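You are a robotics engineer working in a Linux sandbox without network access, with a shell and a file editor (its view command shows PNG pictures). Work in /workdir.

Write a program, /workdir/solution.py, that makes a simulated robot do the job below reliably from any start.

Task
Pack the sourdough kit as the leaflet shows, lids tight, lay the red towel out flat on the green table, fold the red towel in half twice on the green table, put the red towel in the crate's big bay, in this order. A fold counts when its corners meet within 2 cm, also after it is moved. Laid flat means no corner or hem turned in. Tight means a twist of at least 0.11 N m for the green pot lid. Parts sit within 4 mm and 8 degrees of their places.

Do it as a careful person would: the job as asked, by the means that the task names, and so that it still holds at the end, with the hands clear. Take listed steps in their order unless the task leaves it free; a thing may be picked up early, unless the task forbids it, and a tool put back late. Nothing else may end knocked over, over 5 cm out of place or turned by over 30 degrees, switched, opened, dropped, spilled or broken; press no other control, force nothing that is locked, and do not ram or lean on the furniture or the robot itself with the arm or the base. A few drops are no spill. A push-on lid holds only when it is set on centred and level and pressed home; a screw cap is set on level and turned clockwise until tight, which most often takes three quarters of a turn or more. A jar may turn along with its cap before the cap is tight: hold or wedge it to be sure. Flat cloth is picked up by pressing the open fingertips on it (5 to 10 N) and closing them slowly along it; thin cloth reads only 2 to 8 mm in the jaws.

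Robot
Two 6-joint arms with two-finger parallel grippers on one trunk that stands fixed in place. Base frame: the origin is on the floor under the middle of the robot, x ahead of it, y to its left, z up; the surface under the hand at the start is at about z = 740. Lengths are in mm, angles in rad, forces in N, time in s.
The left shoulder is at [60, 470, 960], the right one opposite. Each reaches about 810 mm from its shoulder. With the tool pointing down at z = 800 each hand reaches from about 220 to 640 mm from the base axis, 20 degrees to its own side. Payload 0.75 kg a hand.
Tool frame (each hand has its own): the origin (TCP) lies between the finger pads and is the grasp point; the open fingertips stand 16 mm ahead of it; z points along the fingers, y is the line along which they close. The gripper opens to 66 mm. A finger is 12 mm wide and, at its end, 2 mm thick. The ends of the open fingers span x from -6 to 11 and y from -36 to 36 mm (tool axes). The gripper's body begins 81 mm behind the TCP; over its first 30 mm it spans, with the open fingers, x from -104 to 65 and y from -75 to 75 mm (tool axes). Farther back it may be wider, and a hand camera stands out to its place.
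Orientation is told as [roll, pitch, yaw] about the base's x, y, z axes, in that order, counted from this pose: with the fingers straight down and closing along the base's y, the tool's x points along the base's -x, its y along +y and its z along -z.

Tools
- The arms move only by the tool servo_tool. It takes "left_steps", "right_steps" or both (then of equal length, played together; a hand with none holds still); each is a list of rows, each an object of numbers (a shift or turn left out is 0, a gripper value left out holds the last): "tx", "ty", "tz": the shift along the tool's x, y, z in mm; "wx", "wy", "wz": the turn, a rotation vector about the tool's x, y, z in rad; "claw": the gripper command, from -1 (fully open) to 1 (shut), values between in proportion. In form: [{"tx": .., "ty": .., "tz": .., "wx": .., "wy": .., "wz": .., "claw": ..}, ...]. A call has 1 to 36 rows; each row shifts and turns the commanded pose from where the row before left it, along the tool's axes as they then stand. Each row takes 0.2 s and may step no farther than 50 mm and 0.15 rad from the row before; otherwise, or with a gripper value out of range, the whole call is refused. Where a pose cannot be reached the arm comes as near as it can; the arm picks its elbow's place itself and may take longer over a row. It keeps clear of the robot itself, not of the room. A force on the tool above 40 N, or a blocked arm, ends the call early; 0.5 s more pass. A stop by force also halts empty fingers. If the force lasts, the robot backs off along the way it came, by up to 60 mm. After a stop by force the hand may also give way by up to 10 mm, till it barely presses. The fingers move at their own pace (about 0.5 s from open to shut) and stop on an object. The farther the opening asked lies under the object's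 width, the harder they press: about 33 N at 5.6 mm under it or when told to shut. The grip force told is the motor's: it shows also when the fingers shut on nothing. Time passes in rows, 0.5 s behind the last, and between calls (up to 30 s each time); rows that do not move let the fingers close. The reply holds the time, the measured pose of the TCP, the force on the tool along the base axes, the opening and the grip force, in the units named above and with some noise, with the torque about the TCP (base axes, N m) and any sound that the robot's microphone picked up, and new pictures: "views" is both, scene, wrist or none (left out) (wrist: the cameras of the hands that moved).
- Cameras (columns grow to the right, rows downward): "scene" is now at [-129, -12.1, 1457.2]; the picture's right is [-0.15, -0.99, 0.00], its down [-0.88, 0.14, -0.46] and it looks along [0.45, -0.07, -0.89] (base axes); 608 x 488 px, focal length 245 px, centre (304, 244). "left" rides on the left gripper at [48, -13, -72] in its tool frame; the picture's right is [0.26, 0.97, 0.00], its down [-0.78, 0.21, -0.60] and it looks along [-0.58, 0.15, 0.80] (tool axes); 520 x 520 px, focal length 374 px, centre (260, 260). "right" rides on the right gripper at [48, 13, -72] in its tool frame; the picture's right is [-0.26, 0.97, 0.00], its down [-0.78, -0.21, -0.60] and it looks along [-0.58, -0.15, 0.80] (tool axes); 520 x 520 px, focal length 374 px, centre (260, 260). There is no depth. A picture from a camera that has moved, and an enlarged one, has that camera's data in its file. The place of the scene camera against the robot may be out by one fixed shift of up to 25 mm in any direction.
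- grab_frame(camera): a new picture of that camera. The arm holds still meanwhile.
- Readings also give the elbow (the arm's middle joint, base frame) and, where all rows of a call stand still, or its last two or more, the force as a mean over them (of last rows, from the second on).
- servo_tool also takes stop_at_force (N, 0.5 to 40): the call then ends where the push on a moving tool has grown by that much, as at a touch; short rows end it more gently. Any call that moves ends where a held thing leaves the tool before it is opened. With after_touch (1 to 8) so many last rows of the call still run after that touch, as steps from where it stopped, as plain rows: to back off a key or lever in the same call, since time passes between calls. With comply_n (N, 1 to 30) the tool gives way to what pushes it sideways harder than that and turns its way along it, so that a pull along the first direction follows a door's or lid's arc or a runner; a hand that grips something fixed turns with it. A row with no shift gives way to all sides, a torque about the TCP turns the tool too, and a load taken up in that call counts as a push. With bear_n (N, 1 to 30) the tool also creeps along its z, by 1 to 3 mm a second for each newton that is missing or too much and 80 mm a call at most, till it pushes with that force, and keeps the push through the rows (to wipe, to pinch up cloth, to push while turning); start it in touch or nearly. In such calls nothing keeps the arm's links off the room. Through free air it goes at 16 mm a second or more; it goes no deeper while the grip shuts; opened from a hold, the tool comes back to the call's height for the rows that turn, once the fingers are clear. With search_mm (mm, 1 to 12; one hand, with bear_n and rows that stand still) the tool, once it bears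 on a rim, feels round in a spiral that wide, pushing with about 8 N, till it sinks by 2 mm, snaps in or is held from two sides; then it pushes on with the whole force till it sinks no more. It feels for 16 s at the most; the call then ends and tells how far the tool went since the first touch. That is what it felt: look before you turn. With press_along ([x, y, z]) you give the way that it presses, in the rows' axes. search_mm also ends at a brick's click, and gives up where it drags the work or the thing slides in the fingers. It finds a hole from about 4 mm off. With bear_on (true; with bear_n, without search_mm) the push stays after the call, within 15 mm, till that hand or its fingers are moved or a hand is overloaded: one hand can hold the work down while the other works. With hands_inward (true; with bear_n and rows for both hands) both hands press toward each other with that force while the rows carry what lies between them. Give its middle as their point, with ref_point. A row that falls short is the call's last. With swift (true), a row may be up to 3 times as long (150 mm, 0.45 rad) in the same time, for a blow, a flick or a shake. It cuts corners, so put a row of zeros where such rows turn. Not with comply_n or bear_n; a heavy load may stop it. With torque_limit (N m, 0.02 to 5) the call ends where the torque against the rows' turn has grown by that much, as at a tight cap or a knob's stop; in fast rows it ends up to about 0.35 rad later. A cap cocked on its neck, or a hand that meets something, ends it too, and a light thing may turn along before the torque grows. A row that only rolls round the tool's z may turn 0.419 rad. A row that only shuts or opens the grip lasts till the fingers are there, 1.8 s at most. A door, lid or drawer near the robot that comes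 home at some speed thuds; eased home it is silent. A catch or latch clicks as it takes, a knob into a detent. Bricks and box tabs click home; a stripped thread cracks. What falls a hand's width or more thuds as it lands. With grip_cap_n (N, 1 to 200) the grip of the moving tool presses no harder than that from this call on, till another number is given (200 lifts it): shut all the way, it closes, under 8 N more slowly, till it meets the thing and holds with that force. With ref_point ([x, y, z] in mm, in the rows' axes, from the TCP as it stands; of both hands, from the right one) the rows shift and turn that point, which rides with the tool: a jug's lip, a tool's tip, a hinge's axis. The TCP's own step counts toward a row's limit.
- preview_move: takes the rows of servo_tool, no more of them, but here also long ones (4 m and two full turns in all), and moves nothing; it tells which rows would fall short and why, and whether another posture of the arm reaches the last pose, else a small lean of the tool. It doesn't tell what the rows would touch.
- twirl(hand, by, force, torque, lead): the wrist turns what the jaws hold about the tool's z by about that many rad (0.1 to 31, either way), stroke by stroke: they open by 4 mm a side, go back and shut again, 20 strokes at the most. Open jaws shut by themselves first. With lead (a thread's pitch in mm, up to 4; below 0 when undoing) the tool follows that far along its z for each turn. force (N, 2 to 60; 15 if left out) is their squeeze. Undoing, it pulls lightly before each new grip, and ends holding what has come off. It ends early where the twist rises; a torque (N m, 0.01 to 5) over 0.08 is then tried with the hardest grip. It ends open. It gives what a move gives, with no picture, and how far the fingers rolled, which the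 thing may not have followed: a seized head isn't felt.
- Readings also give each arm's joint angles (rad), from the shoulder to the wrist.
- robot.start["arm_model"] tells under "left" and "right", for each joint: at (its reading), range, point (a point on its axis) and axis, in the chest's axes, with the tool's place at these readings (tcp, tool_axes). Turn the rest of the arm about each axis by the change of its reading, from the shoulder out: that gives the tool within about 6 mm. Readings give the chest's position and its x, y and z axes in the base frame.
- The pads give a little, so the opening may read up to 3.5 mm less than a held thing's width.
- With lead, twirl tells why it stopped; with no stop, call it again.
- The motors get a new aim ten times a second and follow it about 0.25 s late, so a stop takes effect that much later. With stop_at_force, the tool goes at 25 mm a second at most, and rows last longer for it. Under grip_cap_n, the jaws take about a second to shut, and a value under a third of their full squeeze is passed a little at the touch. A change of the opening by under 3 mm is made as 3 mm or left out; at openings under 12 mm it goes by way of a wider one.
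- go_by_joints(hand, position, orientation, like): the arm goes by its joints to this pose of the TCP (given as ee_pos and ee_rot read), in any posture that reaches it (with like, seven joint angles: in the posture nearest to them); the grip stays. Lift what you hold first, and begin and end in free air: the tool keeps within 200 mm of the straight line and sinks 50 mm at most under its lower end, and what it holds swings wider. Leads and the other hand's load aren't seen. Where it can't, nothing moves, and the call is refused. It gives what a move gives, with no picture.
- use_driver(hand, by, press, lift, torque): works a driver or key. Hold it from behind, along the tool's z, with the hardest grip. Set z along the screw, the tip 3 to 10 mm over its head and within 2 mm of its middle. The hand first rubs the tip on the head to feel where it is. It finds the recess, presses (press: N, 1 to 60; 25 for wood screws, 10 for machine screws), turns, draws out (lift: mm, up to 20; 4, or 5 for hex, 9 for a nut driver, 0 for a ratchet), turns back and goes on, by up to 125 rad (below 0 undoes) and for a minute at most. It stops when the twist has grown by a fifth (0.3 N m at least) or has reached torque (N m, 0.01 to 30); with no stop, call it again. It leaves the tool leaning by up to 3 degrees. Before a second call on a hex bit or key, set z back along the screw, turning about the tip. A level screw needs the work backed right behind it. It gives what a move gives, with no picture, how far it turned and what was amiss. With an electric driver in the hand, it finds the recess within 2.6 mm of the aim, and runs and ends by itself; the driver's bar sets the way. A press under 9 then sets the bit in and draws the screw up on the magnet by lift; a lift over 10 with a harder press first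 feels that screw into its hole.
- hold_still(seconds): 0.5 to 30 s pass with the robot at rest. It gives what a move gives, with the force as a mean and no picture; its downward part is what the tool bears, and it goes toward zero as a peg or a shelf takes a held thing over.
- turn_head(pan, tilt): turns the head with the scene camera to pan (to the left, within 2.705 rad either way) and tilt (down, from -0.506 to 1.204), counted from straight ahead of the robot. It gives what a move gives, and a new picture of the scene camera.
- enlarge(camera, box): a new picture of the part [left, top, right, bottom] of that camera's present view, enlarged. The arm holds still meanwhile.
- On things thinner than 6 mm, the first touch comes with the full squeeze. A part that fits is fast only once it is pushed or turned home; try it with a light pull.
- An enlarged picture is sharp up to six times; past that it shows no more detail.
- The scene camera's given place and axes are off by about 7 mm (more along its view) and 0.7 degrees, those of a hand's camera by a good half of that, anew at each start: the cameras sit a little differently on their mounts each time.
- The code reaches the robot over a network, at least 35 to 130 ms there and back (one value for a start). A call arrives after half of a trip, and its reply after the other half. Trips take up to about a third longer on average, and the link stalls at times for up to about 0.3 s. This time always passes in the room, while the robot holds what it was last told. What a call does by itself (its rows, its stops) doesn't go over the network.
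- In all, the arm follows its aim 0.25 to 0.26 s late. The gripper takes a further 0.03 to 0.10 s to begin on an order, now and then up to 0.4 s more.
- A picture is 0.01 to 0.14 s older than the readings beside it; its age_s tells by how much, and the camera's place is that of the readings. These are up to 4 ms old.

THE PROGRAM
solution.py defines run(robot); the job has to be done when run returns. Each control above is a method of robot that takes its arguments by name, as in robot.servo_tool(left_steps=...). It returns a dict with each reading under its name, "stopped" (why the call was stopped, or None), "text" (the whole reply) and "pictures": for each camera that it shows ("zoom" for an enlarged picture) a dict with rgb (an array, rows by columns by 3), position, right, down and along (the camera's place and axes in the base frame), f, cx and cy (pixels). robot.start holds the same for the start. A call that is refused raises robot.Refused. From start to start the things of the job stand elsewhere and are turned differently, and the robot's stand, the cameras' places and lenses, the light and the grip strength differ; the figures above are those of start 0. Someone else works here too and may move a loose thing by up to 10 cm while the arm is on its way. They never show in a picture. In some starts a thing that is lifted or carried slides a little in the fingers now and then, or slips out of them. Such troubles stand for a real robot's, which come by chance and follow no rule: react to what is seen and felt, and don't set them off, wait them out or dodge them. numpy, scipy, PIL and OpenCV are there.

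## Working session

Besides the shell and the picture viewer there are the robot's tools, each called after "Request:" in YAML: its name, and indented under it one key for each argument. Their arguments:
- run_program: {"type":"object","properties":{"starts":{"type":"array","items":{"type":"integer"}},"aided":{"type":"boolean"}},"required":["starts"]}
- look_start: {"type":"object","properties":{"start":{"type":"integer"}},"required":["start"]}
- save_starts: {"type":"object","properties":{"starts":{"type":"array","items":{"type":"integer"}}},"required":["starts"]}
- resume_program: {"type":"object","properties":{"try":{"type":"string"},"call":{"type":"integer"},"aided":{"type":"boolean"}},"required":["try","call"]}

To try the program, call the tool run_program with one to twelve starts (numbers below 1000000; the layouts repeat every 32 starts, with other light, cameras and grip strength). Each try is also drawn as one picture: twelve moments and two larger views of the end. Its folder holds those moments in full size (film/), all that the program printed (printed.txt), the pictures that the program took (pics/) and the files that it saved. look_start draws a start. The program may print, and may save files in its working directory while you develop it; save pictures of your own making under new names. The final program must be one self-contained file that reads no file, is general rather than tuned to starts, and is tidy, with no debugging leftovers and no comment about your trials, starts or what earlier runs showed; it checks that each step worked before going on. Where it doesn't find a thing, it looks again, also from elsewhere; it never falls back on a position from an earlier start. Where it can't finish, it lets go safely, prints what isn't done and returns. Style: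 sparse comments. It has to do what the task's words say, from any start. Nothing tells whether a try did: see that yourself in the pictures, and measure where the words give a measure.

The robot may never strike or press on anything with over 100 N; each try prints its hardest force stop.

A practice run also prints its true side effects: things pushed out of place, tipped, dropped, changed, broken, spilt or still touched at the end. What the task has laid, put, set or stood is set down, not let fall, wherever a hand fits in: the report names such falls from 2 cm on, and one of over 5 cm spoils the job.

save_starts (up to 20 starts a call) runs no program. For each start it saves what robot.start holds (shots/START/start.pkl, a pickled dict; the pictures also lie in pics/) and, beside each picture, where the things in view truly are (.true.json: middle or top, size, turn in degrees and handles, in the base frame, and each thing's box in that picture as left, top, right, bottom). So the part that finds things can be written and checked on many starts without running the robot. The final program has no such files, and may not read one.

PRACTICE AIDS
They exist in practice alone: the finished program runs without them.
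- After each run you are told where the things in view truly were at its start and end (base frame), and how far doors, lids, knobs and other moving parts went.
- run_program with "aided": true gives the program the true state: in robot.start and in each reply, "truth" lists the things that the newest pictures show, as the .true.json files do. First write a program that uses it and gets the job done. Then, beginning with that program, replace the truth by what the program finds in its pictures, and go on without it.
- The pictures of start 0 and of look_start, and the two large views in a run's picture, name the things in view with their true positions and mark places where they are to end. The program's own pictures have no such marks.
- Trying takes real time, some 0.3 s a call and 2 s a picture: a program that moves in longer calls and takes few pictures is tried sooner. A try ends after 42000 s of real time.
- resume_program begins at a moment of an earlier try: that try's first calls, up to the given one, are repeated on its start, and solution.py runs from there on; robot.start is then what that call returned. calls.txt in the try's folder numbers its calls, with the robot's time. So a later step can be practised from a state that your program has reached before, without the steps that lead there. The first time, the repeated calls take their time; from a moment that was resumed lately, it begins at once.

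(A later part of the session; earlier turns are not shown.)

```bash
cd /workdir && cat src/50_scene.py src/55_plan.py
```

```text
# ---------------------------------------------------------------- what is on the table

POTS = (('green', 52, 62), ('yellow', 47, 56), ('purple', 42, 50), ('blue', 37, 44))
CELL = 4.0
GRID = np.stack(np.meshgrid(np.arange(140, 1080, CELL), np.arange(-920, 800, CELL), TABLE, indexing='ij'), -1)[:, :, 0]
STILL = spread(.4, .4, 0, 0, 0, .1)
LOOSE = spread(12, 12, 0, 0, 0, 8)


def disk(radius):
    return cv2.getStructuringElement(cv2.MORPH_ELLIPSE, (2 * radius + 1,) * 2)


def morph(mask, operation, radius):
    return cv2.morphologyEx(np.uint8(mask), operation, disk(radius)) > 0


def cells(points):
    return np.clip(np.rint((points[..., :2] - GRID[0, 0, :2]) / CELL), 0, np.array(GRID.shape[:2]) - 1).astype(np.int32)


def footprint(points):
    hull = cv2.convexHull(cells(points)[:, ::-1].copy())
    return cv2.fillConvexPoly(np.zeros(GRID.shape[:2], np.float32), hull, 1.0)


class Scene:
    """The things on the table, as last seen."""

    def __init__(self, rig):
        self.rig = rig
        self.table, self.crate = Table(), Crate()
        self.pots, self.lids = [], []
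        for (tint, width, height), (x, y, _) in zip(POTS, Crate.HOLES):
            r = width / 2
            self.pots.append(Thing(tint + ' pot', tint, [drum(r + .1, .4, height - 14), drum(r - 2.6, 20, height - 1.3)],
                                   [((0, 0, height), r - 4.6)], pose([x, y, Crate.FLOOR])))
            self.lids.append(Thing(tint + ' lid', tint, [drum(r + .85, 0, 14.5)],
                                   seat=pose([x, y, Crate.FLOOR + height - 11])))
        self.brush = Thing('brush', 'wood', [drum(18.3, .4, 22), drum(19, 22, 31.5), drum(12.5, 42, 53.5)],
                           seat=pose([*Crate.HOLES[4][:2], Crate.FLOOR]))
        self.scraper = Thing('scraper', 'white', [block((-40, -2, 0), (40, 2, 60))],
                             seat=pose(Crate.SLOT + Crate.FLOOR * Z))
        self.rest = Thing('scraper rest', 'wood', [block((-40, -20, 0), (40, 20, 6)), block((-36, -7, 6), (36, 7, 18))])
        self.rest.width = 14
        self.parts = [self.scraper, self.brush] + self.pots + self.lids
        self.packed = []
        self.towel = self.leaflet = None

    @property
    def known(self):
        return [thing for thing in [self.crate, self.rest] + self.parts if thing.T is not None]

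    def on_table(self, points, margin=0.0):
        return (np.abs(carry(inverse(self.table.T), points)[..., :2]) < self.table.solids[0][1][:2] - margin).all(-1)

    def overview(self):
        low, high, _ = self.table.solids[0]
        corners = [[x, y, z] for x, z in ((low[0] - 15, 0), (high[0], 45)) for y in (low[1] - 20, high[1] + 20)]
        return self.rig.overview(carry(self.table.T, corners), 1080)

    def find_table(self):
        """Finds the table and the crate, and from their edges the scene camera's true pose."""
        self.rig.face(0.0, 0.85)
        head = self.rig.head
        patches = blobs(morph(sample(head.tint('table'), head.project(GRID)) > 0.5, cv2.MORPH_OPEN, 3), 10000)
        if not patches:
            raise Trouble('the green table is not in view')
        low, high = np.percentile(GRID[patches[0]], (0.5, 99.5), axis=0)
        self.table.T = standing([high[0] - 345, (low[1] + high[1]) / 2])
        view = self.overview()
        doubt, free = spread(1, 1, 20, 1.5, 1.5, 1.5), spread(80, 80, 0, 0, 0, 0)
        align(view, {self.table: free}, (), doubt, (40, 30, 20, 10, 6, 3), head.T)
        self.find_crate(view)
        align(view, {self.table: free, self.crate: LOOSE}, [self.crate], doubt, (4, 2, 2), head.T)
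        head.T = view.T
        return view

    def best_place(self, view, thing, guesses, reach=24):
        """Tries the guessed poses and leaves the thing at the best; returns how well it fits there."""
        options = []
        others = self.known
        for thing.T in guesses:
            score, shift = match(view, [(thing.tint, trace(view, thing, others))], reach)
            middle = thing.middle
            options.append((score, shifted(thing.T, view.onto(view.project(middle) + shift, middle[2]) - middle)))
        fits = []
        for score, thing.T in sorted(options, key=lambda option: -option[0])[:3]:
            found = align(view, {thing: LOOSE}, others)[0][thing]
            fits.append(((score + found) / 2, thing.T))
        score, thing.T = max(fits, key=first, default=(0, None))
        return score

    def find_crate(self, view):
        warm = (np.abs(view.chroma - np.float32([.28, -.42])) < (.21, .32)).all(2).astype(np.float32)
        plan = (sample(warm, view.project(GRID + 18 * Z)) > 0.5) & self.on_table(GRID)
        guesses = []
        for patch in blobs(morph(ndimage.binary_fill_holes(plan), cv2.MORPH_OPEN, 4), 2000)[:1]:
            centre, (a, b), angle = cv2.minAreaRect(np.float32(GRID[patch][:, :2]))
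            guesses = [standing(centre, (angle + 90 * (a > b) + half + more) * DEG)
                       for half in (0, 180) for more in (-4, -2, 0, 2, 4)]
        if self.crate.T is not None:
            guesses.append(self.crate.T)
        if self.best_place(view, self.crate, guesses) < 0.35:
            raise Trouble('the crate is not in view')
        self.follow_crate()

    def follow_crate(self):
        for part in self.packed:
            part.T = self.crate.T @ part.seat

    def find_part(self, view, part):
        marked = morph(view.tint(part.tint) > 0.5, cv2.MORPH_OPEN, 1)
        stats, centres = cv2.connectedComponentsWithStats(np.uint8(marked))[2:]
        z = TABLE + 6 * (part is self.scraper)
        spots = view.onto(centres[(stats[:, 4] > 120) & (stats[:, 4] < 15000)], z + part.height / 2)
        yaws = np.arange(0, 180, 15) * DEG if part is self.scraper else (0,)
        part.T = None
        score = self.best_place(view, part, [standing(spot, yaw, z) for spot in spots[self.on_table(spots)] for yaw in yaws])
        log('  find', part.name, round(score, 2))  #DBG
        if score < 0.35:
            part.T = None

    def find_clutter(self, view):
        """Estimates the heights of the towel and of the leaflet, which leans away from its foot."""
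        inside = self.on_table(GRID, 12)
        self.towel = np.zeros(GRID.shape[:2], np.float32)
        red = (sample(view.tint('red'), view.project(GRID + 12 * Z)) > 0.5) & inside
        for patch in blobs(morph(red, cv2.MORPH_CLOSE, 4), 300):
            self.towel[patch] = np.minimum(15 + 1.5 * CELL * ndimage.distance_transform_edt(patch), 60)[patch]
        self.leaflet = np.zeros_like(self.towel)
        white = (sample(view.tint('white'), view.project(GRID)) > 0.5) & inside
        for patch in blobs(morph(morph(white, cv2.MORPH_CLOSE, 1), cv2.MORPH_OPEN, 2), 1200):
            behind = np.cumsum(footprint(GRID[patch]), axis=0) * CELL
            self.leaflet = np.maximum(self.leaflet, np.minimum(2.8 * behind, 280), dtype=np.float32)

    def survey(self):
        """Looks at the whole table with the arms out of the way."""
        self.rig.park()
        if self.table.T is None:
            view = self.find_table()
        else:
            view = self.overview()
            self.find_crate(view)
        wanted = [part for part in self.pots + [self.scraper, self.brush] + self.lids
                  if part not in self.packed and all(arm.load is not part for arm in self.rig.arms)]
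        for part in wanted:
            part.T = None
        for part in wanted:
            self.find_part(view, part)
            if part is self.scraper and part.T is not None:
                self.rest.T = shifted(part.T, -6 * Z)
        align(view, {thing: LOOSE for thing in self.known if thing in wanted + [self.rest]}, self.known)
        self.find_clutter(view)
        show('survey', view, self.known + [self.table], self.known)  #DBG
        return view

    def sight(self, arm, target=None, view=None):
        """Looks through the hand's camera: places what it holds and the target, and learns the arm's errors.

        Returns the share of each thing's outline that was seen."""
        view = view or arm.picture()
        view.T = arm.mount
        Fingers(arm.width).mask(view)
        held = self.check_hold(arm, view) if arm.load and arm.load.is_round else 0
        expected, slopes = arm.camera_model()
        doubt = slopes @ arm.doubt @ slopes.T + spread(.3, .3, .3, .08, .08, .08)
        others = self.known
        marks = [thing for thing in others if all(a.load is not thing for a in self.rig.arms)]
        view.T, reaches = expected, (6, 4, 2.5, 2)
        if np.trace(doubt[3:, 3:]) > (0.8 * DEG) ** 2 or np.trace(doubt[:3, :3]) > 4 ** 2:
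            aim(view, marks, others, 88, range(-9, 10, 3))
            aim(view, marks, others, 16, range(-2, 3))
            reaches = (20, 14, 10, 8) + reaches
        elif target is not None:
            self.best_place(view, target, [target.T], 30)
        loose = {thing: LOOSE if thing is target else spread(1.5, 1.5, 1, 1, 1, .1) if thing in self.packed else STILL
                 for thing in marks}
        found, left = align(view, {**loose, self.table: spread(.4, .4, .3, 0, 0, .03)}, others, doubt, reaches, expected)
        change = gap(expected, view.T)
        if max(found.values()) > 0.6 and change @ np.linalg.solve(doubt, change) < 40:
            gain = arm.doubt @ slopes.T @ np.linalg.inv(doubt)
            arm.errors += gain @ change
            arm.doubt -= gain @ (doubt - left) @ gain.T
            arm.doubt[6:9, 6:9] += 0.02 * np.eye(3)
        log('  sight', arm.side, tw(change), 'chi %.1f' % (change @ np.linalg.solve(doubt, change)), 'held %.2f' % held, {t.name: round(float(f), 1) for t, f in found.items() if f > 0 or t is target})  #DBG
        if arm.load:
            arm.load.T, found[arm.load] = arm.tool @ arm.hold, held
        if target is not None:
            seen = arm.tool @ arm.mount @ inverse(view.T) @ target.T
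            target.T = shifted(target.T, (seen[:3, 3] - target.foot) * (1, 1, 0))
        show(arm.side, view, others + [self.table], others)  #DBG
        self.follow_crate()
        return found

    def check_hold(self, arm, view):
        """Finds how a round part sits in the fingers, where it may have slid or pivoted."""
        part = arm.load
        pivoted = [pose(PAD, spin(angle * DEG * Y)) @ pose(-PAD) @ arm.hold for angle in range(-18, 19, 3)]
        slide(view, part, pivoted, np.array([[x, 0, z] for x in range(-8, 9) for z in range(-8, 11)]))
        found = align(view, {part: spread(2, 1, 2, 2, 3, 1)}, reaches=(7, 5, 3, 2, 2), any_edge=True)[0][part]
        log('  hold', part.name, '%.2f' % found, tw(gap(arm.hold, part.T)))  #DBG
        show('hold', view, [part])  #DBG
        if found > 0.6:
            arm.hold = part.T
        part.T = arm.tool @ arm.hold
        return found

    def follow_moved_crate(self):
        """Finds the crate again near its last place, while an arm may hide some of it."""
        guesses = [self.crate.T @ pose(R=spin(angle * DEG * Z)) for angle in range(-30, 31, 3)]
        if self.best_place(self.overview(), self.crate, guesses, 120) < 0.3:
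            raise Trouble('the crate is not in view')
        self.follow_crate()

    def check_blade(self, arm):
        """Finds from the scene camera how the scraper sits in the fingers."""
        part = arm.load
        part.T = arm.tool @ arm.hold
        view = self.rig.overview(part.middle + [[-20, -20, -20], [20, 20, 20]], 1400)
        axes = np.kron(np.eye(2), part.T[:3, :3])
        found = align(view, {part: axes @ spread(6, .3, 6, .1, 8, .1) @ axes.T}, reaches=(20, 14, 9, 6, 4, 2.5))[0][part]
        log('  blade', '%.2f' % found, tw(gap(arm.hold, inverse(arm.tool) @ part.T)))  #DBG
        show('blade', view, [part])  #DBG
        if found > 0.35:
            arm.hold = inverse(arm.tool) @ part.T
        part.T = arm.tool @ arm.hold
        truth(part)  #DBG

    def calibrate(self):
        """Shows each hand's camera the things on its side from several poses."""
        parts = np.mean([part.foot for part in self.parts if part.T is not None], 0)
        marks = {self.rig.left: parts, self.rig.right: carry(self.crate.T, -80 * Y)}
        stations = []
        for turn, lean, back, z in ((0, 0, 150, 1010), (-60, 0, 120, 930), (0, 28, 190, 920), (60, 0, 120, 930)):
            goals = {}
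            for arm, mark in marks.items():
                yaw = arm.radial(mark) + turn * DEG
                spot = (mark - back * heading(yaw) - arm.shoulder)[:2]
                spot = arm.shoulder[:2] + unit(spot) * np.clip(norm(spot), 240 + 3 * lean, 430)
                goals[arm] = pose([*spot, z], downward(bearing(mark[:2] - spot + 40 * heading(yaw)[:2]), lean * DEG))
            self.rig.go(goals, rest=2)
            stations.append((self.rig.reply, {arm: arm.picture() for arm in marks}))
        for arm in marks:
            arm.find_mount([views[arm] for _, views in stations])
        for self.rig.reply, views in stations:
            for arm, view in views.items():
                self.sight(arm, view=view)
# ---------------------------------------------------------------- keeping clear

PLATE = 200, 833  # front edge and top of the plate that bears the arms
BODY = np.array([[x, y, -81.0] for x in np.linspace(-104, 65, 13) for y in np.linspace(-75, 75, 11)
                 if abs(x) < 50 or abs(y) < 40]
                + [[65, y, z] for z in np.linspace(-72, -150, 6) for y in np.linspace(-45, 45, 7)])


def hand_points(opening):
    fingers = [[x, side * (opening / 2 + y), TIP[2] - d] for d in range(0, 97, 8) for side in (-1, 1)
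               for x in np.linspace(-3 - .353 * d, 10 + .196 * d, 3 + d // 30) for y in (.095 * d, 2 + .445 * d)]
    return np.vstack([fingers, BODY])


class Relief:
    """How high things stand on the table, widened by margins of -1 to 4 cells."""

    def __init__(self, scene, *without):
        heights = TABLE + np.maximum(scene.towel * ('towel' not in without), scene.leaflet)
        heights[GRID[..., 0] < PLATE[0]] = PLATE[1]
        for thing in scene.known:
            if thing not in without:
                for corners in thing.corners():
                    corners = carry(thing.T, corners)
                    heights = np.maximum(heights, footprint(corners) * np.float32(corners[:, 2].max()))
        self.rig, self.heights = scene.rig, heights
        self.maps = np.array([cv2.erode(heights, disk(1))] + [cv2.dilate(heights, disk(margin)) for margin in range(5)])

    def depths(self, points):
        """How deep the points reach into the relief, for each margin."""
        i, j = cells(points).T
        return (self.maps[:, i, j] - points[:, 2]).max(1)

    def cost(self, arm, T, points, rise=80):
        """How awkward and how tight the pose is; about 40 at the limit of what can be done."""
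        strain = max(arm.strain(T), arm.strain(shifted(T, rise * Z)))
        if strain > 1:
            return np.inf
        depths, q = self.depths(carry(T, points)), arm.joints(T)
        return (np.inf if depths[0] > 0 else
                np.clip(depths[1:], 0, 8) @ (6, 2, 1, .5, .3) + 40 * strain ** 3 + 2 * abs(q[3]) + 1.5 * q[5] ** 2)

    def best_pose(self, arm, place, hold, opening, turns=24):
        """The cost and the tool pose of the best way to have a thing, held so, at that place."""
        points, best = hand_points(opening), (np.inf, None)
        for turn in range(turns):
            T = place @ pose(R=spin(2 * np.pi * turn / turns * Z)) @ inverse(hold)
            if abs(T[2, 1]) < 0.15:
                best = min(best, (self.cost(arm, T, points), T), key=first)
        return best

    def route(self, arm, goal):
        """Up, across over everything and down to the goal."""
        points, path = hand_points(arm.width), [arm.tool]
        if arm.load:
            points = np.vstack([points] + [carry(arm.hold, corners) for corners in arm.load.corners()])
        top = max(T[2, 3] + self.depths(carry(T, points))[-1] for T in path + arm.path(goal, 60)) + 15
        if not arm.load and norm(arm.miss(goal)[:2]) > 40:
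            top = max(top, TABLE + 95)
        for T in [shifted(T, (top - T[2, 3]) * Z) for T in (arm.tool, goal) if T[2, 3] < top] + [goal]:
            path += arm.path(T, start=path[-1])
        return path[1:]

    def travel(self, goals, rest=2):
        for _ in range(3):
            self.rig.follow({arm: self.route(arm, goal) for arm, goal in goals.items()}, rest)
            for arm in goals:
                arm.check_load()
            if all(norm(arm.miss(goal)) < 12 for arm, goal in goals.items()):
                return
        raise Trouble('an arm is held up')
```

```bash
cd /workdir && cat src/60_kit.py
```

```text
# ---------------------------------------------------------------- packing the kit

HALF_TURN = pose(R=spin(np.pi * Z))
CRATE_CORNERS = np.array([[-126, -195, 0], [126, -195, 0], [126, 195, 0], [-126, 195, 0.0]])
LEANS = np.array([0, 10, 20, 27, 34, 40, 46]) * DEG
HOLE_DEPTH = Crate.DECK - Crate.FLOOR


def holding(part, lean):
    """The pose of a round part in the tool frame when it is held at that lean."""
    height = 7 + 2 * np.sin(abs(lean)) if part.height < 20 else max(part.height - 20, 27.5)
    R = downward(0, lean)
    return inverse(pose(height * Z - R @ PAD, R))


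def holding_blade(lean):
    """The same for the scraper, held by one end; below 0 the hand's camera is on top."""
    R = downward(np.pi * (lean < 0), lean * DEG)
    return inverse(pose([-28, 0, 46] - R @ PAD, R))


def dragged(C, point, by):
    """Where a crate at C comes to when it is dragged a short way by a point of it."""
    centre = carry(C, -30 * Y)
    lever = np.cross(Z, carry(C, point) - centre) / 160
    shift = np.linalg.solve(np.eye(3) + np.outer(lever, lever), by)
    return pose(centre + shift, spin(lever @ shift / 160 * Z)) @ pose(-centre) @ C


class Packer:
    def __init__(self, rig, scene):
        self.rig, self.scene = rig, scene

    def seat(self, part):
        return self.scene.crate.T @ part.seat

    def relief(self, part):
        """What is in the way of the hand that moves this part."""
        return Relief(self.scene, part, *[pot for pot, lid in zip(self.scene.pots, self.scene.lids) if lid is part])

    def transfer(self, relief, arm, part, source, target):
        """The cost and the hold of the arm's best way to take the part from one place to the other."""
        best, leans = (np.inf, None), LEANS
        if target[2, 3] > TABLE + 1:
            leans = LEANS[:1] if part is self.scene.lids[0] else LEANS[:4]
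        for lean in leans:
            hold, cost = holding(part, lean), 40 * lean
            for place, opening in ((target, part.width + 10), (source, part.width + 22)):
                if cost < best[0]:
                    cost += relief.best_pose(arm, place, hold, min(opening, OPEN))[0]
            best = min(best, (cost, hold), key=first)
        return best

    def free_spots(self, relief, room, count=40):
        """Free places on the table, those first that both arms reach best."""
        free = (relief.heights < TABLE + 1) & self.scene.on_table(GRID, 10)
        space = ndimage.distance_transform_edt(free)[::4, ::4] * CELL
        spots, space = GRID[::4, ::4][space > room], space[space > room]
        beyond = [np.maximum(norm((spots - arm.shoulder)[:, :2], axis=1) - 570, 0) for arm in self.rig.arms]
        spots = spots[np.argsort(beyond[0] + 1.3 * beyond[1] - 2 * np.minimum(space, room + 25))]
        for _ in range(count):
            if len(spots):
                yield standing(spots[0])
                spots = spots[norm(spots - spots[0], axis=1) > 30]

    def next_hop(self, part):
        """The arm, the hold and the place (None for its seat) of the part's next move."""
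        relief, right = self.relief(part), self.rig.right
        cost, hold = self.transfer(relief, right, part, part.T, self.seat(part))
        options = [(cost, right, hold, None)]
        for spot in self.free_spots(relief, part.radius + 14):
            if len(options) > 10 or cost < 45:
                break
            onward = self.transfer(relief, right, part, spot, self.seat(part))[0]
            if onward == np.inf:
                onward = norm((spot[:3, 3] - right.shoulder)[:2]) - 400
                if onward > norm((part.foot - right.shoulder)[:2]) - 440:
                    continue
            for arm in self.rig.arms:
                effort, hold = self.transfer(relief, arm, part, part.T, spot)
                if hold is not None and norm(spot[:3, 3] - part.foot) > 30:
                    options.append((35 + effort + onward, arm, hold, spot))
        cost, arm, hold, spot = min(options, key=first)
        if hold is None:
            raise Trouble(f'no hand can take the {part.name}')
        log('hop', part.name, part.foot, arm.side, 'lean %.0f' % (180 - tilt(hold) / DEG), 'to', spot if spot is None else spot[:3, 3], 'cost %.0f' % cost)  #DBG
        return arm, hold, spot

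    def take(self, arm, part, hold):
        is_blade = part is self.scene.scraper
        opening = min(part.width + 22, OPEN)
        self.rig.park([other for other in self.rig.arms if other is not arm])
        for _ in range(3):
            before = part.T
            T = Relief(self.scene, part).best_pose(arm, part.T, hold, opening, 2 if is_blade else 24)[1]
            if T is None:
                raise Trouble(f'the {part.name} cannot be reached')
            rise = part.top + 14 - carry(T, TIP)[2]
            arm.grip(opening)
            Relief(self.scene).travel({arm: shifted(T, rise * Z)})
            if self.scene.sight(arm, part)[part] < 0.2:
                raise Trouble(f'the {part.name} is no longer where it was')
            T = part.T @ inverse(before) @ T if is_blade else shifted(T, part.foot - before[:3, 3])
            if norm(part.foot - before[:3, 3]) < 7:
                break
        else:
            raise Trouble(f'the {part.name} keeps moving')
        truth(part)  #DBG
        arm.go(shifted(T, (rise - 6) * Z), shifted(T, 14 * Z), speed=70)
        if arm.lower(T, stride=5, push=8) > 5:
            raise Trouble(f'the fingers do not pass the {part.name}')
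        if arm.miss(T)[2] < -2.5:
            arm.go(T, speed=20, rest=1)
        log('taking', part.name, arm.miss(T))  #DBG
        self.clasp(arm, part)
        arm.go(shifted(T, 18 * Z), speed=50)
        arm.check_load()

    def clasp(self, arm, part):
        hold = inverse(arm.tool) @ part.T
        arm.grip(part.width + 9)
        arm.grip(0, 3)
        log('took', part.name, arm.width)  #DBG
        if not max(part.width - 6, 1) < arm.width < part.width + 3:
            raise Trouble(f'the fingers missed the {part.name}')
        if part is self.scene.scraper:
            across = hold[:3, 1]
            hold = pose(R=spin(np.cross(across, np.sign(across[1]) * Y))) @ hold
        hold[1, 3] = 0
        arm.load, arm.hold = part, hold

    def release(self, arm, away=40 * Z):
        if arm.load:
            arm.load.T = arm.tool @ arm.hold
        arm.load = None
        arm.grip(min(arm.width + 11, OPEN), 2)
        arm.go(shifted(arm.tool, away), speed=120)

    def put_down(self, arm, spot):
        part = arm.load
        relief = Relief(self.scene, part)
        T = relief.best_pose(arm, spot, arm.hold, part.width + 8)[1]
        if T is None:
            raise Trouble(f'no room to set the {part.name} down')
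        relief.travel({arm: shifted(T, 16 * Z)})
        self.scene.sight(arm)
        T = upright(T @ arm.hold, spot[:3, 3]) @ inverse(arm.hold)
        arm.go(shifted(T, 7 * Z), speed=50)
        arm.lower(shifted(T, -2 * Z), arm.hold[:3, 3], stride=4, push=5)
        log('put', part.name, arm.miss(T))  #DBG
        self.release(arm)
        truth(part)  #DBG
        part.T = standing(part.foot)

    def over_seat(self, arm, height):
        """Brings the held part over its seat and looks at both; returns the tool pose that seats it."""
        part, crate = arm.load, self.scene.crate
        for _ in range(4):
            relief, before = self.relief(part), crate.T
            T = relief.best_pose(arm, self.seat(part), arm.hold, part.width + 8, 2 if part is self.scene.scraper else 24)[1]
            if T is None:
                raise Trouble(f'the seat of the {part.name} cannot be reached')
            if norm(arm.miss(T)[:2]) < 15:
                arm.go(shifted(arm.tool, (height - arm.miss(T)[2]) * Z), shifted(T, height * Z), speed=70, rest=2)
                arm.check_load()
            else:
                Relief(self.scene, part).travel({arm: shifted(T, height * Z)})
            if self.scene.sight(arm, crate)[crate] < 0.5:
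                self.scene.follow_moved_crate()
            elif norm(self.seat(part)[:3, 3] - carry(before, part.seat[:3, 3])) < 8:
                truth(part)  #DBG
                return crate.T @ inverse(before) @ T
        raise Trouble('the crate keeps moving')

    def insert(self, arm):
        """Lowers the held pot, brush or lid into its seat."""
        part = arm.load
        depth = 11 if part in self.scene.lids else HOLE_DEPTH
        for attempt in range(6):
            T = self.over_seat(arm, depth + 22)
            T = upright(T @ arm.hold, self.seat(part)[:3, 3]) @ inverse(arm.hold)
            goal = shifted(T, 1.1 * (attempt > 1) * heading(2.5 * attempt) - 2 * Z)
            arm.go(shifted(goal, (depth + 15) * Z), speed=50)
            left = arm.lower(goal, arm.hold[:3, 3], push=5.5, gate=depth + 2) - 2
            log('inserted', part.name, attempt, '%.1f' % left)  #DBG
            seated(self, part)  #DBG
            arm.check_load()
            if left < depth - 4:
                return
        raise Trouble(f'the {part.name} does not go into its seat')

    def push(self, arm, forces):
        """Presses down ever harder till a lid snaps on; tells whether it did."""
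        start = arm.aim = arm.tool
        for force in forces:
            if 'snap' in self.rig.sounds or not arm.press(force, start):
                break
            log('  press', force, arm.miss(start), self.rig.reply['right_ft_force'])  #DBG
            if arm.miss(start)[2] < -5:
                break
        arm.press(0, arm.tool)
        return 'snap' in self.rig.sounds

    def press_lid(self, arm):
        """Presses the lid home, first as it is held, then with the shut fingertips."""
        part = arm.load
        snapped = self.push(arm, (8, 14, 20))
        seated(self, part)  #DBG
        self.release(arm, 32 * Z)
        if not snapped:
            arm.grip(0)
            T = shifted(arm.tool, carry(self.seat(part), part.height * Z) - carry(arm.tool, TIP))
            arm.go(shifted(T, 12 * Z), speed=50)
            arm.lower(T, push=4)
            snapped = self.push(arm, (14, 20, 25, 30, 34))
            seated(self, part)  #DBG
            arm.go(shifted(T, 40 * Z), speed=120)
        if not snapped:
            raise Trouble(f'the {part.name} does not snap on')

    def screw_lid(self, arm):
        """Turns the lid on, bearing down so that the pot stays put."""
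        part = arm.load
        for stroke in range(3):
            start = arm.aim = arm.tool
            arm.press(12 + 3 * stroke, start)
            tight = False
            while arm.angles[5] < 2.3 and not tight:
                r = arm.roll(0.42)
                t = DBG['truth']  #DBG
                log('  turn %.2f' % arm.angles[5], arm.miss(start, 0 * Z), r['right_ft_force'], r['right_ft_torque'][2], '%.0f' % (1000 * (backward(arm.shoulder, arm.command) - arm.angles)[5]), [(t[n]['yaw'], t[n]['foot_top_z'][0], t[n]['tilt']) for n in ('green pot lid', 'starter pot') if n in t])  #DBG
                tight = abs(r['right_ft_torque'][2]) > 0.5
            arm.aim = arm.tool
            arm.press(0, arm.tool)
            if tight or stroke == 2:
                break
            arm.grip(OPEN)
            T = upright(arm.tool @ arm.hold, self.seat(part)[:3, 3] + 2 * Z) @ inverse(arm.hold)
            arm.go(shifted(arm.tool, 20 * Z), speed=80)
            arm.roll(-2.6 - arm.angles[5], 0.35)
            T = downward(bearing(-arm.tool[:3, 0]))
            T = pose(self.seat(part)[:3, 3] + 9 * Z - T @ (1, 0, PAD[2]), T)
            arm.go(shifted(T, 14 * Z), speed=60)
            arm.lower(T, stride=4)
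            log('  regrasp', arm.miss(T))  #DBG
            arm.grip(0, 3)
        seated(self, part)  #DBG
        self.release(arm)

    def blade_hold(self, arm, place):
        relief = Relief(self.scene, self.scene.scraper)
        return min(((relief.best_pose(arm, place, hold, 26, 2)[0], hold) for hold in map(holding_blade, (43, -38))), key=first)

    def pass_scraper(self):
        """The left hand takes the scraper by one end and passes it to the right."""
        scene, left, right = self.scene, self.rig.left, self.rig.right
        part = scene.scraper
        relief = Relief(scene, part)
        holds = self.blade_hold(left, part.T)[1], self.blade_hold(right, self.seat(part))[1]
        self.take(left, part, holds[0])
        place = standing((390, 0), np.pi / 2, TABLE)
        place[2, 3] += max(relief.depths(carry(place, next(part.corners())))[-1] + 25, 80)
        relief.travel({left: min((place @ turn @ inverse(left.hold) for turn in (pose(), HALF_TURN)), key=lambda T: T[1, 2])})
        scene.check_blade(left)
        T = max((part.T @ turn @ inverse(holds[1]) for turn in (pose(), HALF_TURN)), key=lambda T: T[1, 2])
        right.grip(34)
        relief.travel({right: T @ pose(-70 * Z)})
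        left.check_load()
        right.go(T @ pose(-25 * Z), speed=70)
        right.go(T, speed=40, rest=1)
        log('handover', right.miss(T))  #DBG
        part.T = left.tool @ left.hold
        self.clasp(right, part)
        self.release(left, -70 * left.tool[:3, 2])
        scene.check_blade(right)
        self.rig.park([left])

    def slot_in(self, arm):
        """Sets the scraper into the slot at a slant, the corner under the fingers first."""
        part = arm.load
        for aside in (0, 0, 1, -1, 0, 1.8, -1.8, .5, -.5, 0):
            self.over_seat(arm, HOLE_DEPTH + 30)
            self.scene.check_blade(arm)
            seat = self.seat(part)
            T = (seat if seat[:3, 0] @ part.T[:3, 0] > 0 else seat @ HALF_TURN) @ inverse(arm.hold)
            ahead = unit(T[:3, 2] * (1, 1, 0))
            across = np.cross(ahead, Z)
            corner = seat[:3, 3] - 40 * ahead
            point = carry(inverse(T), corner)
            slanted = pose(corner, spin(9 * DEG * across) @ T[:3, :3]) @ pose(-point)
            goal = shifted(slanted, 3 * ahead + aside * across + (HOLE_DEPTH - 5) * Z)
            arm.go(shifted(goal, 20 * Z), speed=50)
            left = arm.lower(goal, point, gate=5)
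            log('corner', aside, '%.1f' % left)  #DBG
            if left < 2 and arm.lower(shifted(slanted, 1.5 * Z), point) < 3:
                arm.go(shifted(T, 2 * Z), speed=20, touching=True)
                return
            seated(self, part)  #DBG
        raise Trouble('the scraper does not go into its slot')

    def reach_gap(self, C):
        """How far the holes of a crate at C lie outside the right arm's easy reach."""
        holes = norm((carry(C, [(x, y, 0) for x, y, _ in Crate.HOLES]) - self.rig.right.shoulder)[:, :2], axis=1)
        return max(holes[0] - 555, holes.max() - 580, 290 - holes.min(), 0)

    def shortfall(self, C):
        """The same, and how nearly the slot points at the shoulder, which would leave the wrist straight."""
        askew = abs(C[:3, 1] @ heading(self.rig.right.radial(carry(C, Crate.SLOT))))
        return self.reach_gap(C) + 120 * max(0.55 - askew, 0) * (self.scene.scraper not in self.scene.packed)

    def crate_is_handy(self):
        scraper = self.scene.scraper
        return self.reach_gap(self.scene.crate.T) < 12 and (
            scraper in self.scene.packed or self.blade_hold(self.rig.right, self.seat(scraper))[0] < 32)

    def plan_drag(self, shortfall, overhang):
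        """The tool poses of the drag by a wall that best makes up the crate's shortfall."""
        scene, arm = self.scene, self.rig.right
        relief, whole = Relief(scene, scene.crate, *scene.packed), Relief(scene, scene.crate)
        rim = np.vstack([line(a, b, Z, 10)[:, 0] for a, b in zip(CRATE_CORNERS, np.roll(CRATE_CORNERS, 1, 0))])
        walls = [(x, 192.5, 0) for x in (-85, -40, 0, 40, 85)] + [(x, y, 90) for x in (-123.5, 123.5) for y in (-30, 20, 90, 155)]
        room = max(relief.depths(carry(scene.crate.T, rim) + Z)[1], 0)
        options = []
        for (x, y, yaw), half in itertools.product(walls, (0, 180)):
            grasp = pose((x, y, 26), downward((yaw + half) * DEG)) @ pose(-PAD)
            effort = whole.cost(arm, scene.crate.T @ grasp, hand_points(34))
            for way in map(heading, np.arange(0, 360, 20) * DEG) if effort < np.inf else ():
                C, path = scene.crate.T, [scene.crate.T @ grasp]
                for distance in range(15, 230, 15):
                    C = dragged(C, (x, y, 0), 15 * way)
                    path = path + [C @ grasp]
                    if (not scene.on_table(carry(C, CRATE_CORNERS), (-overhang / 2, -overhang)).all() or arm.strain(path[-1]) > 0.8
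                            or relief.depths(carry(C, rim) + Z)[1] > room):
                        break
                    pushed = way @ unit(carry(C, -30 * Y) - path[-1][:3, 3])
                    options.append((effort / 2 + distance * (1.3 + 0.3 * pushed) + 6 * shortfall(dragged(C, (x, y, 0), -12 * way)), path))
        if not options:
            raise Trouble('the crate cannot be drawn nearer')
        return min(options, key=first)[1]

    def drag_crate(self, shortfall, overhang=24):
        scene, arm, crate = self.scene, self.rig.right, self.scene.crate
        path, before = self.plan_drag(shortfall, overhang), crate.T
        log('drag', path[0][:3, 3], tw(gap(path[0], path[-1])), shortfall(crate.T), shortfall(path[-1] @ inverse(path[0]) @ crate.T), 'crate to', (path[-1] @ inverse(path[0]) @ crate.T)[:3, 3])  #DBG
        arm.grip(34)
        Relief(scene).travel({arm: shifted(path[0], 40 * Z)})
        if scene.sight(arm, crate)[crate] < 0.3 or norm(crate.foot - before[:3, 3]) > 10:
            raise Trouble('the crate is no longer where it was')
        path = [crate.T @ inverse(before) @ T for T in path]
        arm.go(shifted(path[0], 12 * Z), speed=70)
        if arm.lower(path[0], stride=5, push=8) > 6:
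            raise Trouble('the fingers do not pass the wall of the crate')
        arm.grip(0, 3)
        self.rig.follow({arm: path + [shifted(path[-1], (path[-1] - path[-2])[:3, 3] / 3)]}, touching=True)
        log('drawn', arm.miss(path[-1]), arm.width, self.rig.reply['right_ft_force'])  #DBG
        arm.go(arm.tool, touching=True)
        arm.grip(20)
        self.release(arm)

    def place_crate(self, shortfall):
        for tolerance in range(18, 44, 2):
            if shortfall(self.scene.crate.T) < tolerance:
                return
            try:
                self.drag_crate(shortfall, 130)
            except Trouble as trouble:
                log('TROUBLE', trouble)  #DBG
                self.let_go()
            self.scene.survey()
            truth(self.scene.crate)  #DBG
        raise Trouble('the crate does not go where it is needed')

    def push_crate_aside(self):
        """Makes room for the towel, but keeps the crate within reach."""
        self.place_crate(lambda C: max(carry(C, CRATE_CORNERS)[:, 1].max() + 210, 0)
                         + max(norm((carry(C, Crate.BAY) - self.rig.right.shoulder)[:2]) - 560, 0))

    def fetch_crate(self):
        """Brings the bay where both hands reach it, with the pots to its right or behind it."""
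        goals = [carry(standing((395 + 1.2 * slant, -168), (quarter + slant) * DEG), CRATE_CORNERS - Crate.BAY * Y)
                 for quarter in (0, 90) for slant in range(4, 25, 2)]
        leaflet = morph(self.scene.leaflet > 0, cv2.MORPH_DILATE, 8)
        goals = np.array([goal for goal in goals if not footprint(goal)[leaflet].any()] or goals[:1])
        self.place_crate(lambda C: norm(goals - carry(C, CRATE_CORNERS), axis=(1, 2)).min() / 2)

    def advance(self, part):
        """Takes the part to its seat, by way of the table where one hand cannot do it."""
        arm = self.rig.right
        if part is self.scene.scraper:
            self.pass_scraper()
            self.slot_in(arm)
        else:
            for _ in range(4):
                arm, hold, spot = self.next_hop(part)
                self.take(arm, part, hold)
                if spot is None:
                    break
                self.put_down(arm, spot)
            else:
                raise Trouble(f'the {part.name} cannot be brought to its seat')
            self.rig.sounds = ''
            self.insert(arm)
        if part is self.scene.lids[0]:
            self.screw_lid(arm)
        elif part in self.scene.lids:
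            self.press_lid(arm)
        else:
            self.release(arm)
        log('DONE', part.name)  #DBG
        seated(self, part)  #DBG
        self.scene.packed.append(part)
        self.scene.follow_crate()

    def let_go(self):
        """Sets down whatever the hands hold, and lifts them clear."""
        for arm in self.rig.arms:
            if arm.load:
                relief = Relief(self.scene, arm.load)
                spots = [(relief.best_pose(arm, spot, arm.hold, arm.load.width + 8)[0], spot)
                         for spot in self.free_spots(relief, arm.load.radius + 14)]
                with contextlib.suppress(Trouble, ValueError):
                    self.put_down(arm, min(spots, key=first)[1])
            if arm.load or arm.tool[2, 3] < 860:
                self.release(arm)

    def pack(self):
        scene, drags = self.scene, 0
        for _ in range(len(scene.parts) + 20):
            try:
                waiting = [part for part in scene.parts if part not in scene.packed]
                if not waiting:
                    return
                if drags < 5 and not self.crate_is_handy():
                    drags += 1
                    self.drag_crate(self.shortfall)
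                elif waiting[0].T is None:
                    raise Trouble(f'the {waiting[0].name} is not in view')
                else:
                    self.advance(waiting[0])
            except Trouble as trouble:
                log('TROUBLE', trouble)  #DBG
                truth(waiting[0], True)  #DBG
                self.let_go()
            scene.survey()
            truth(scene.crate)  #DBG
```

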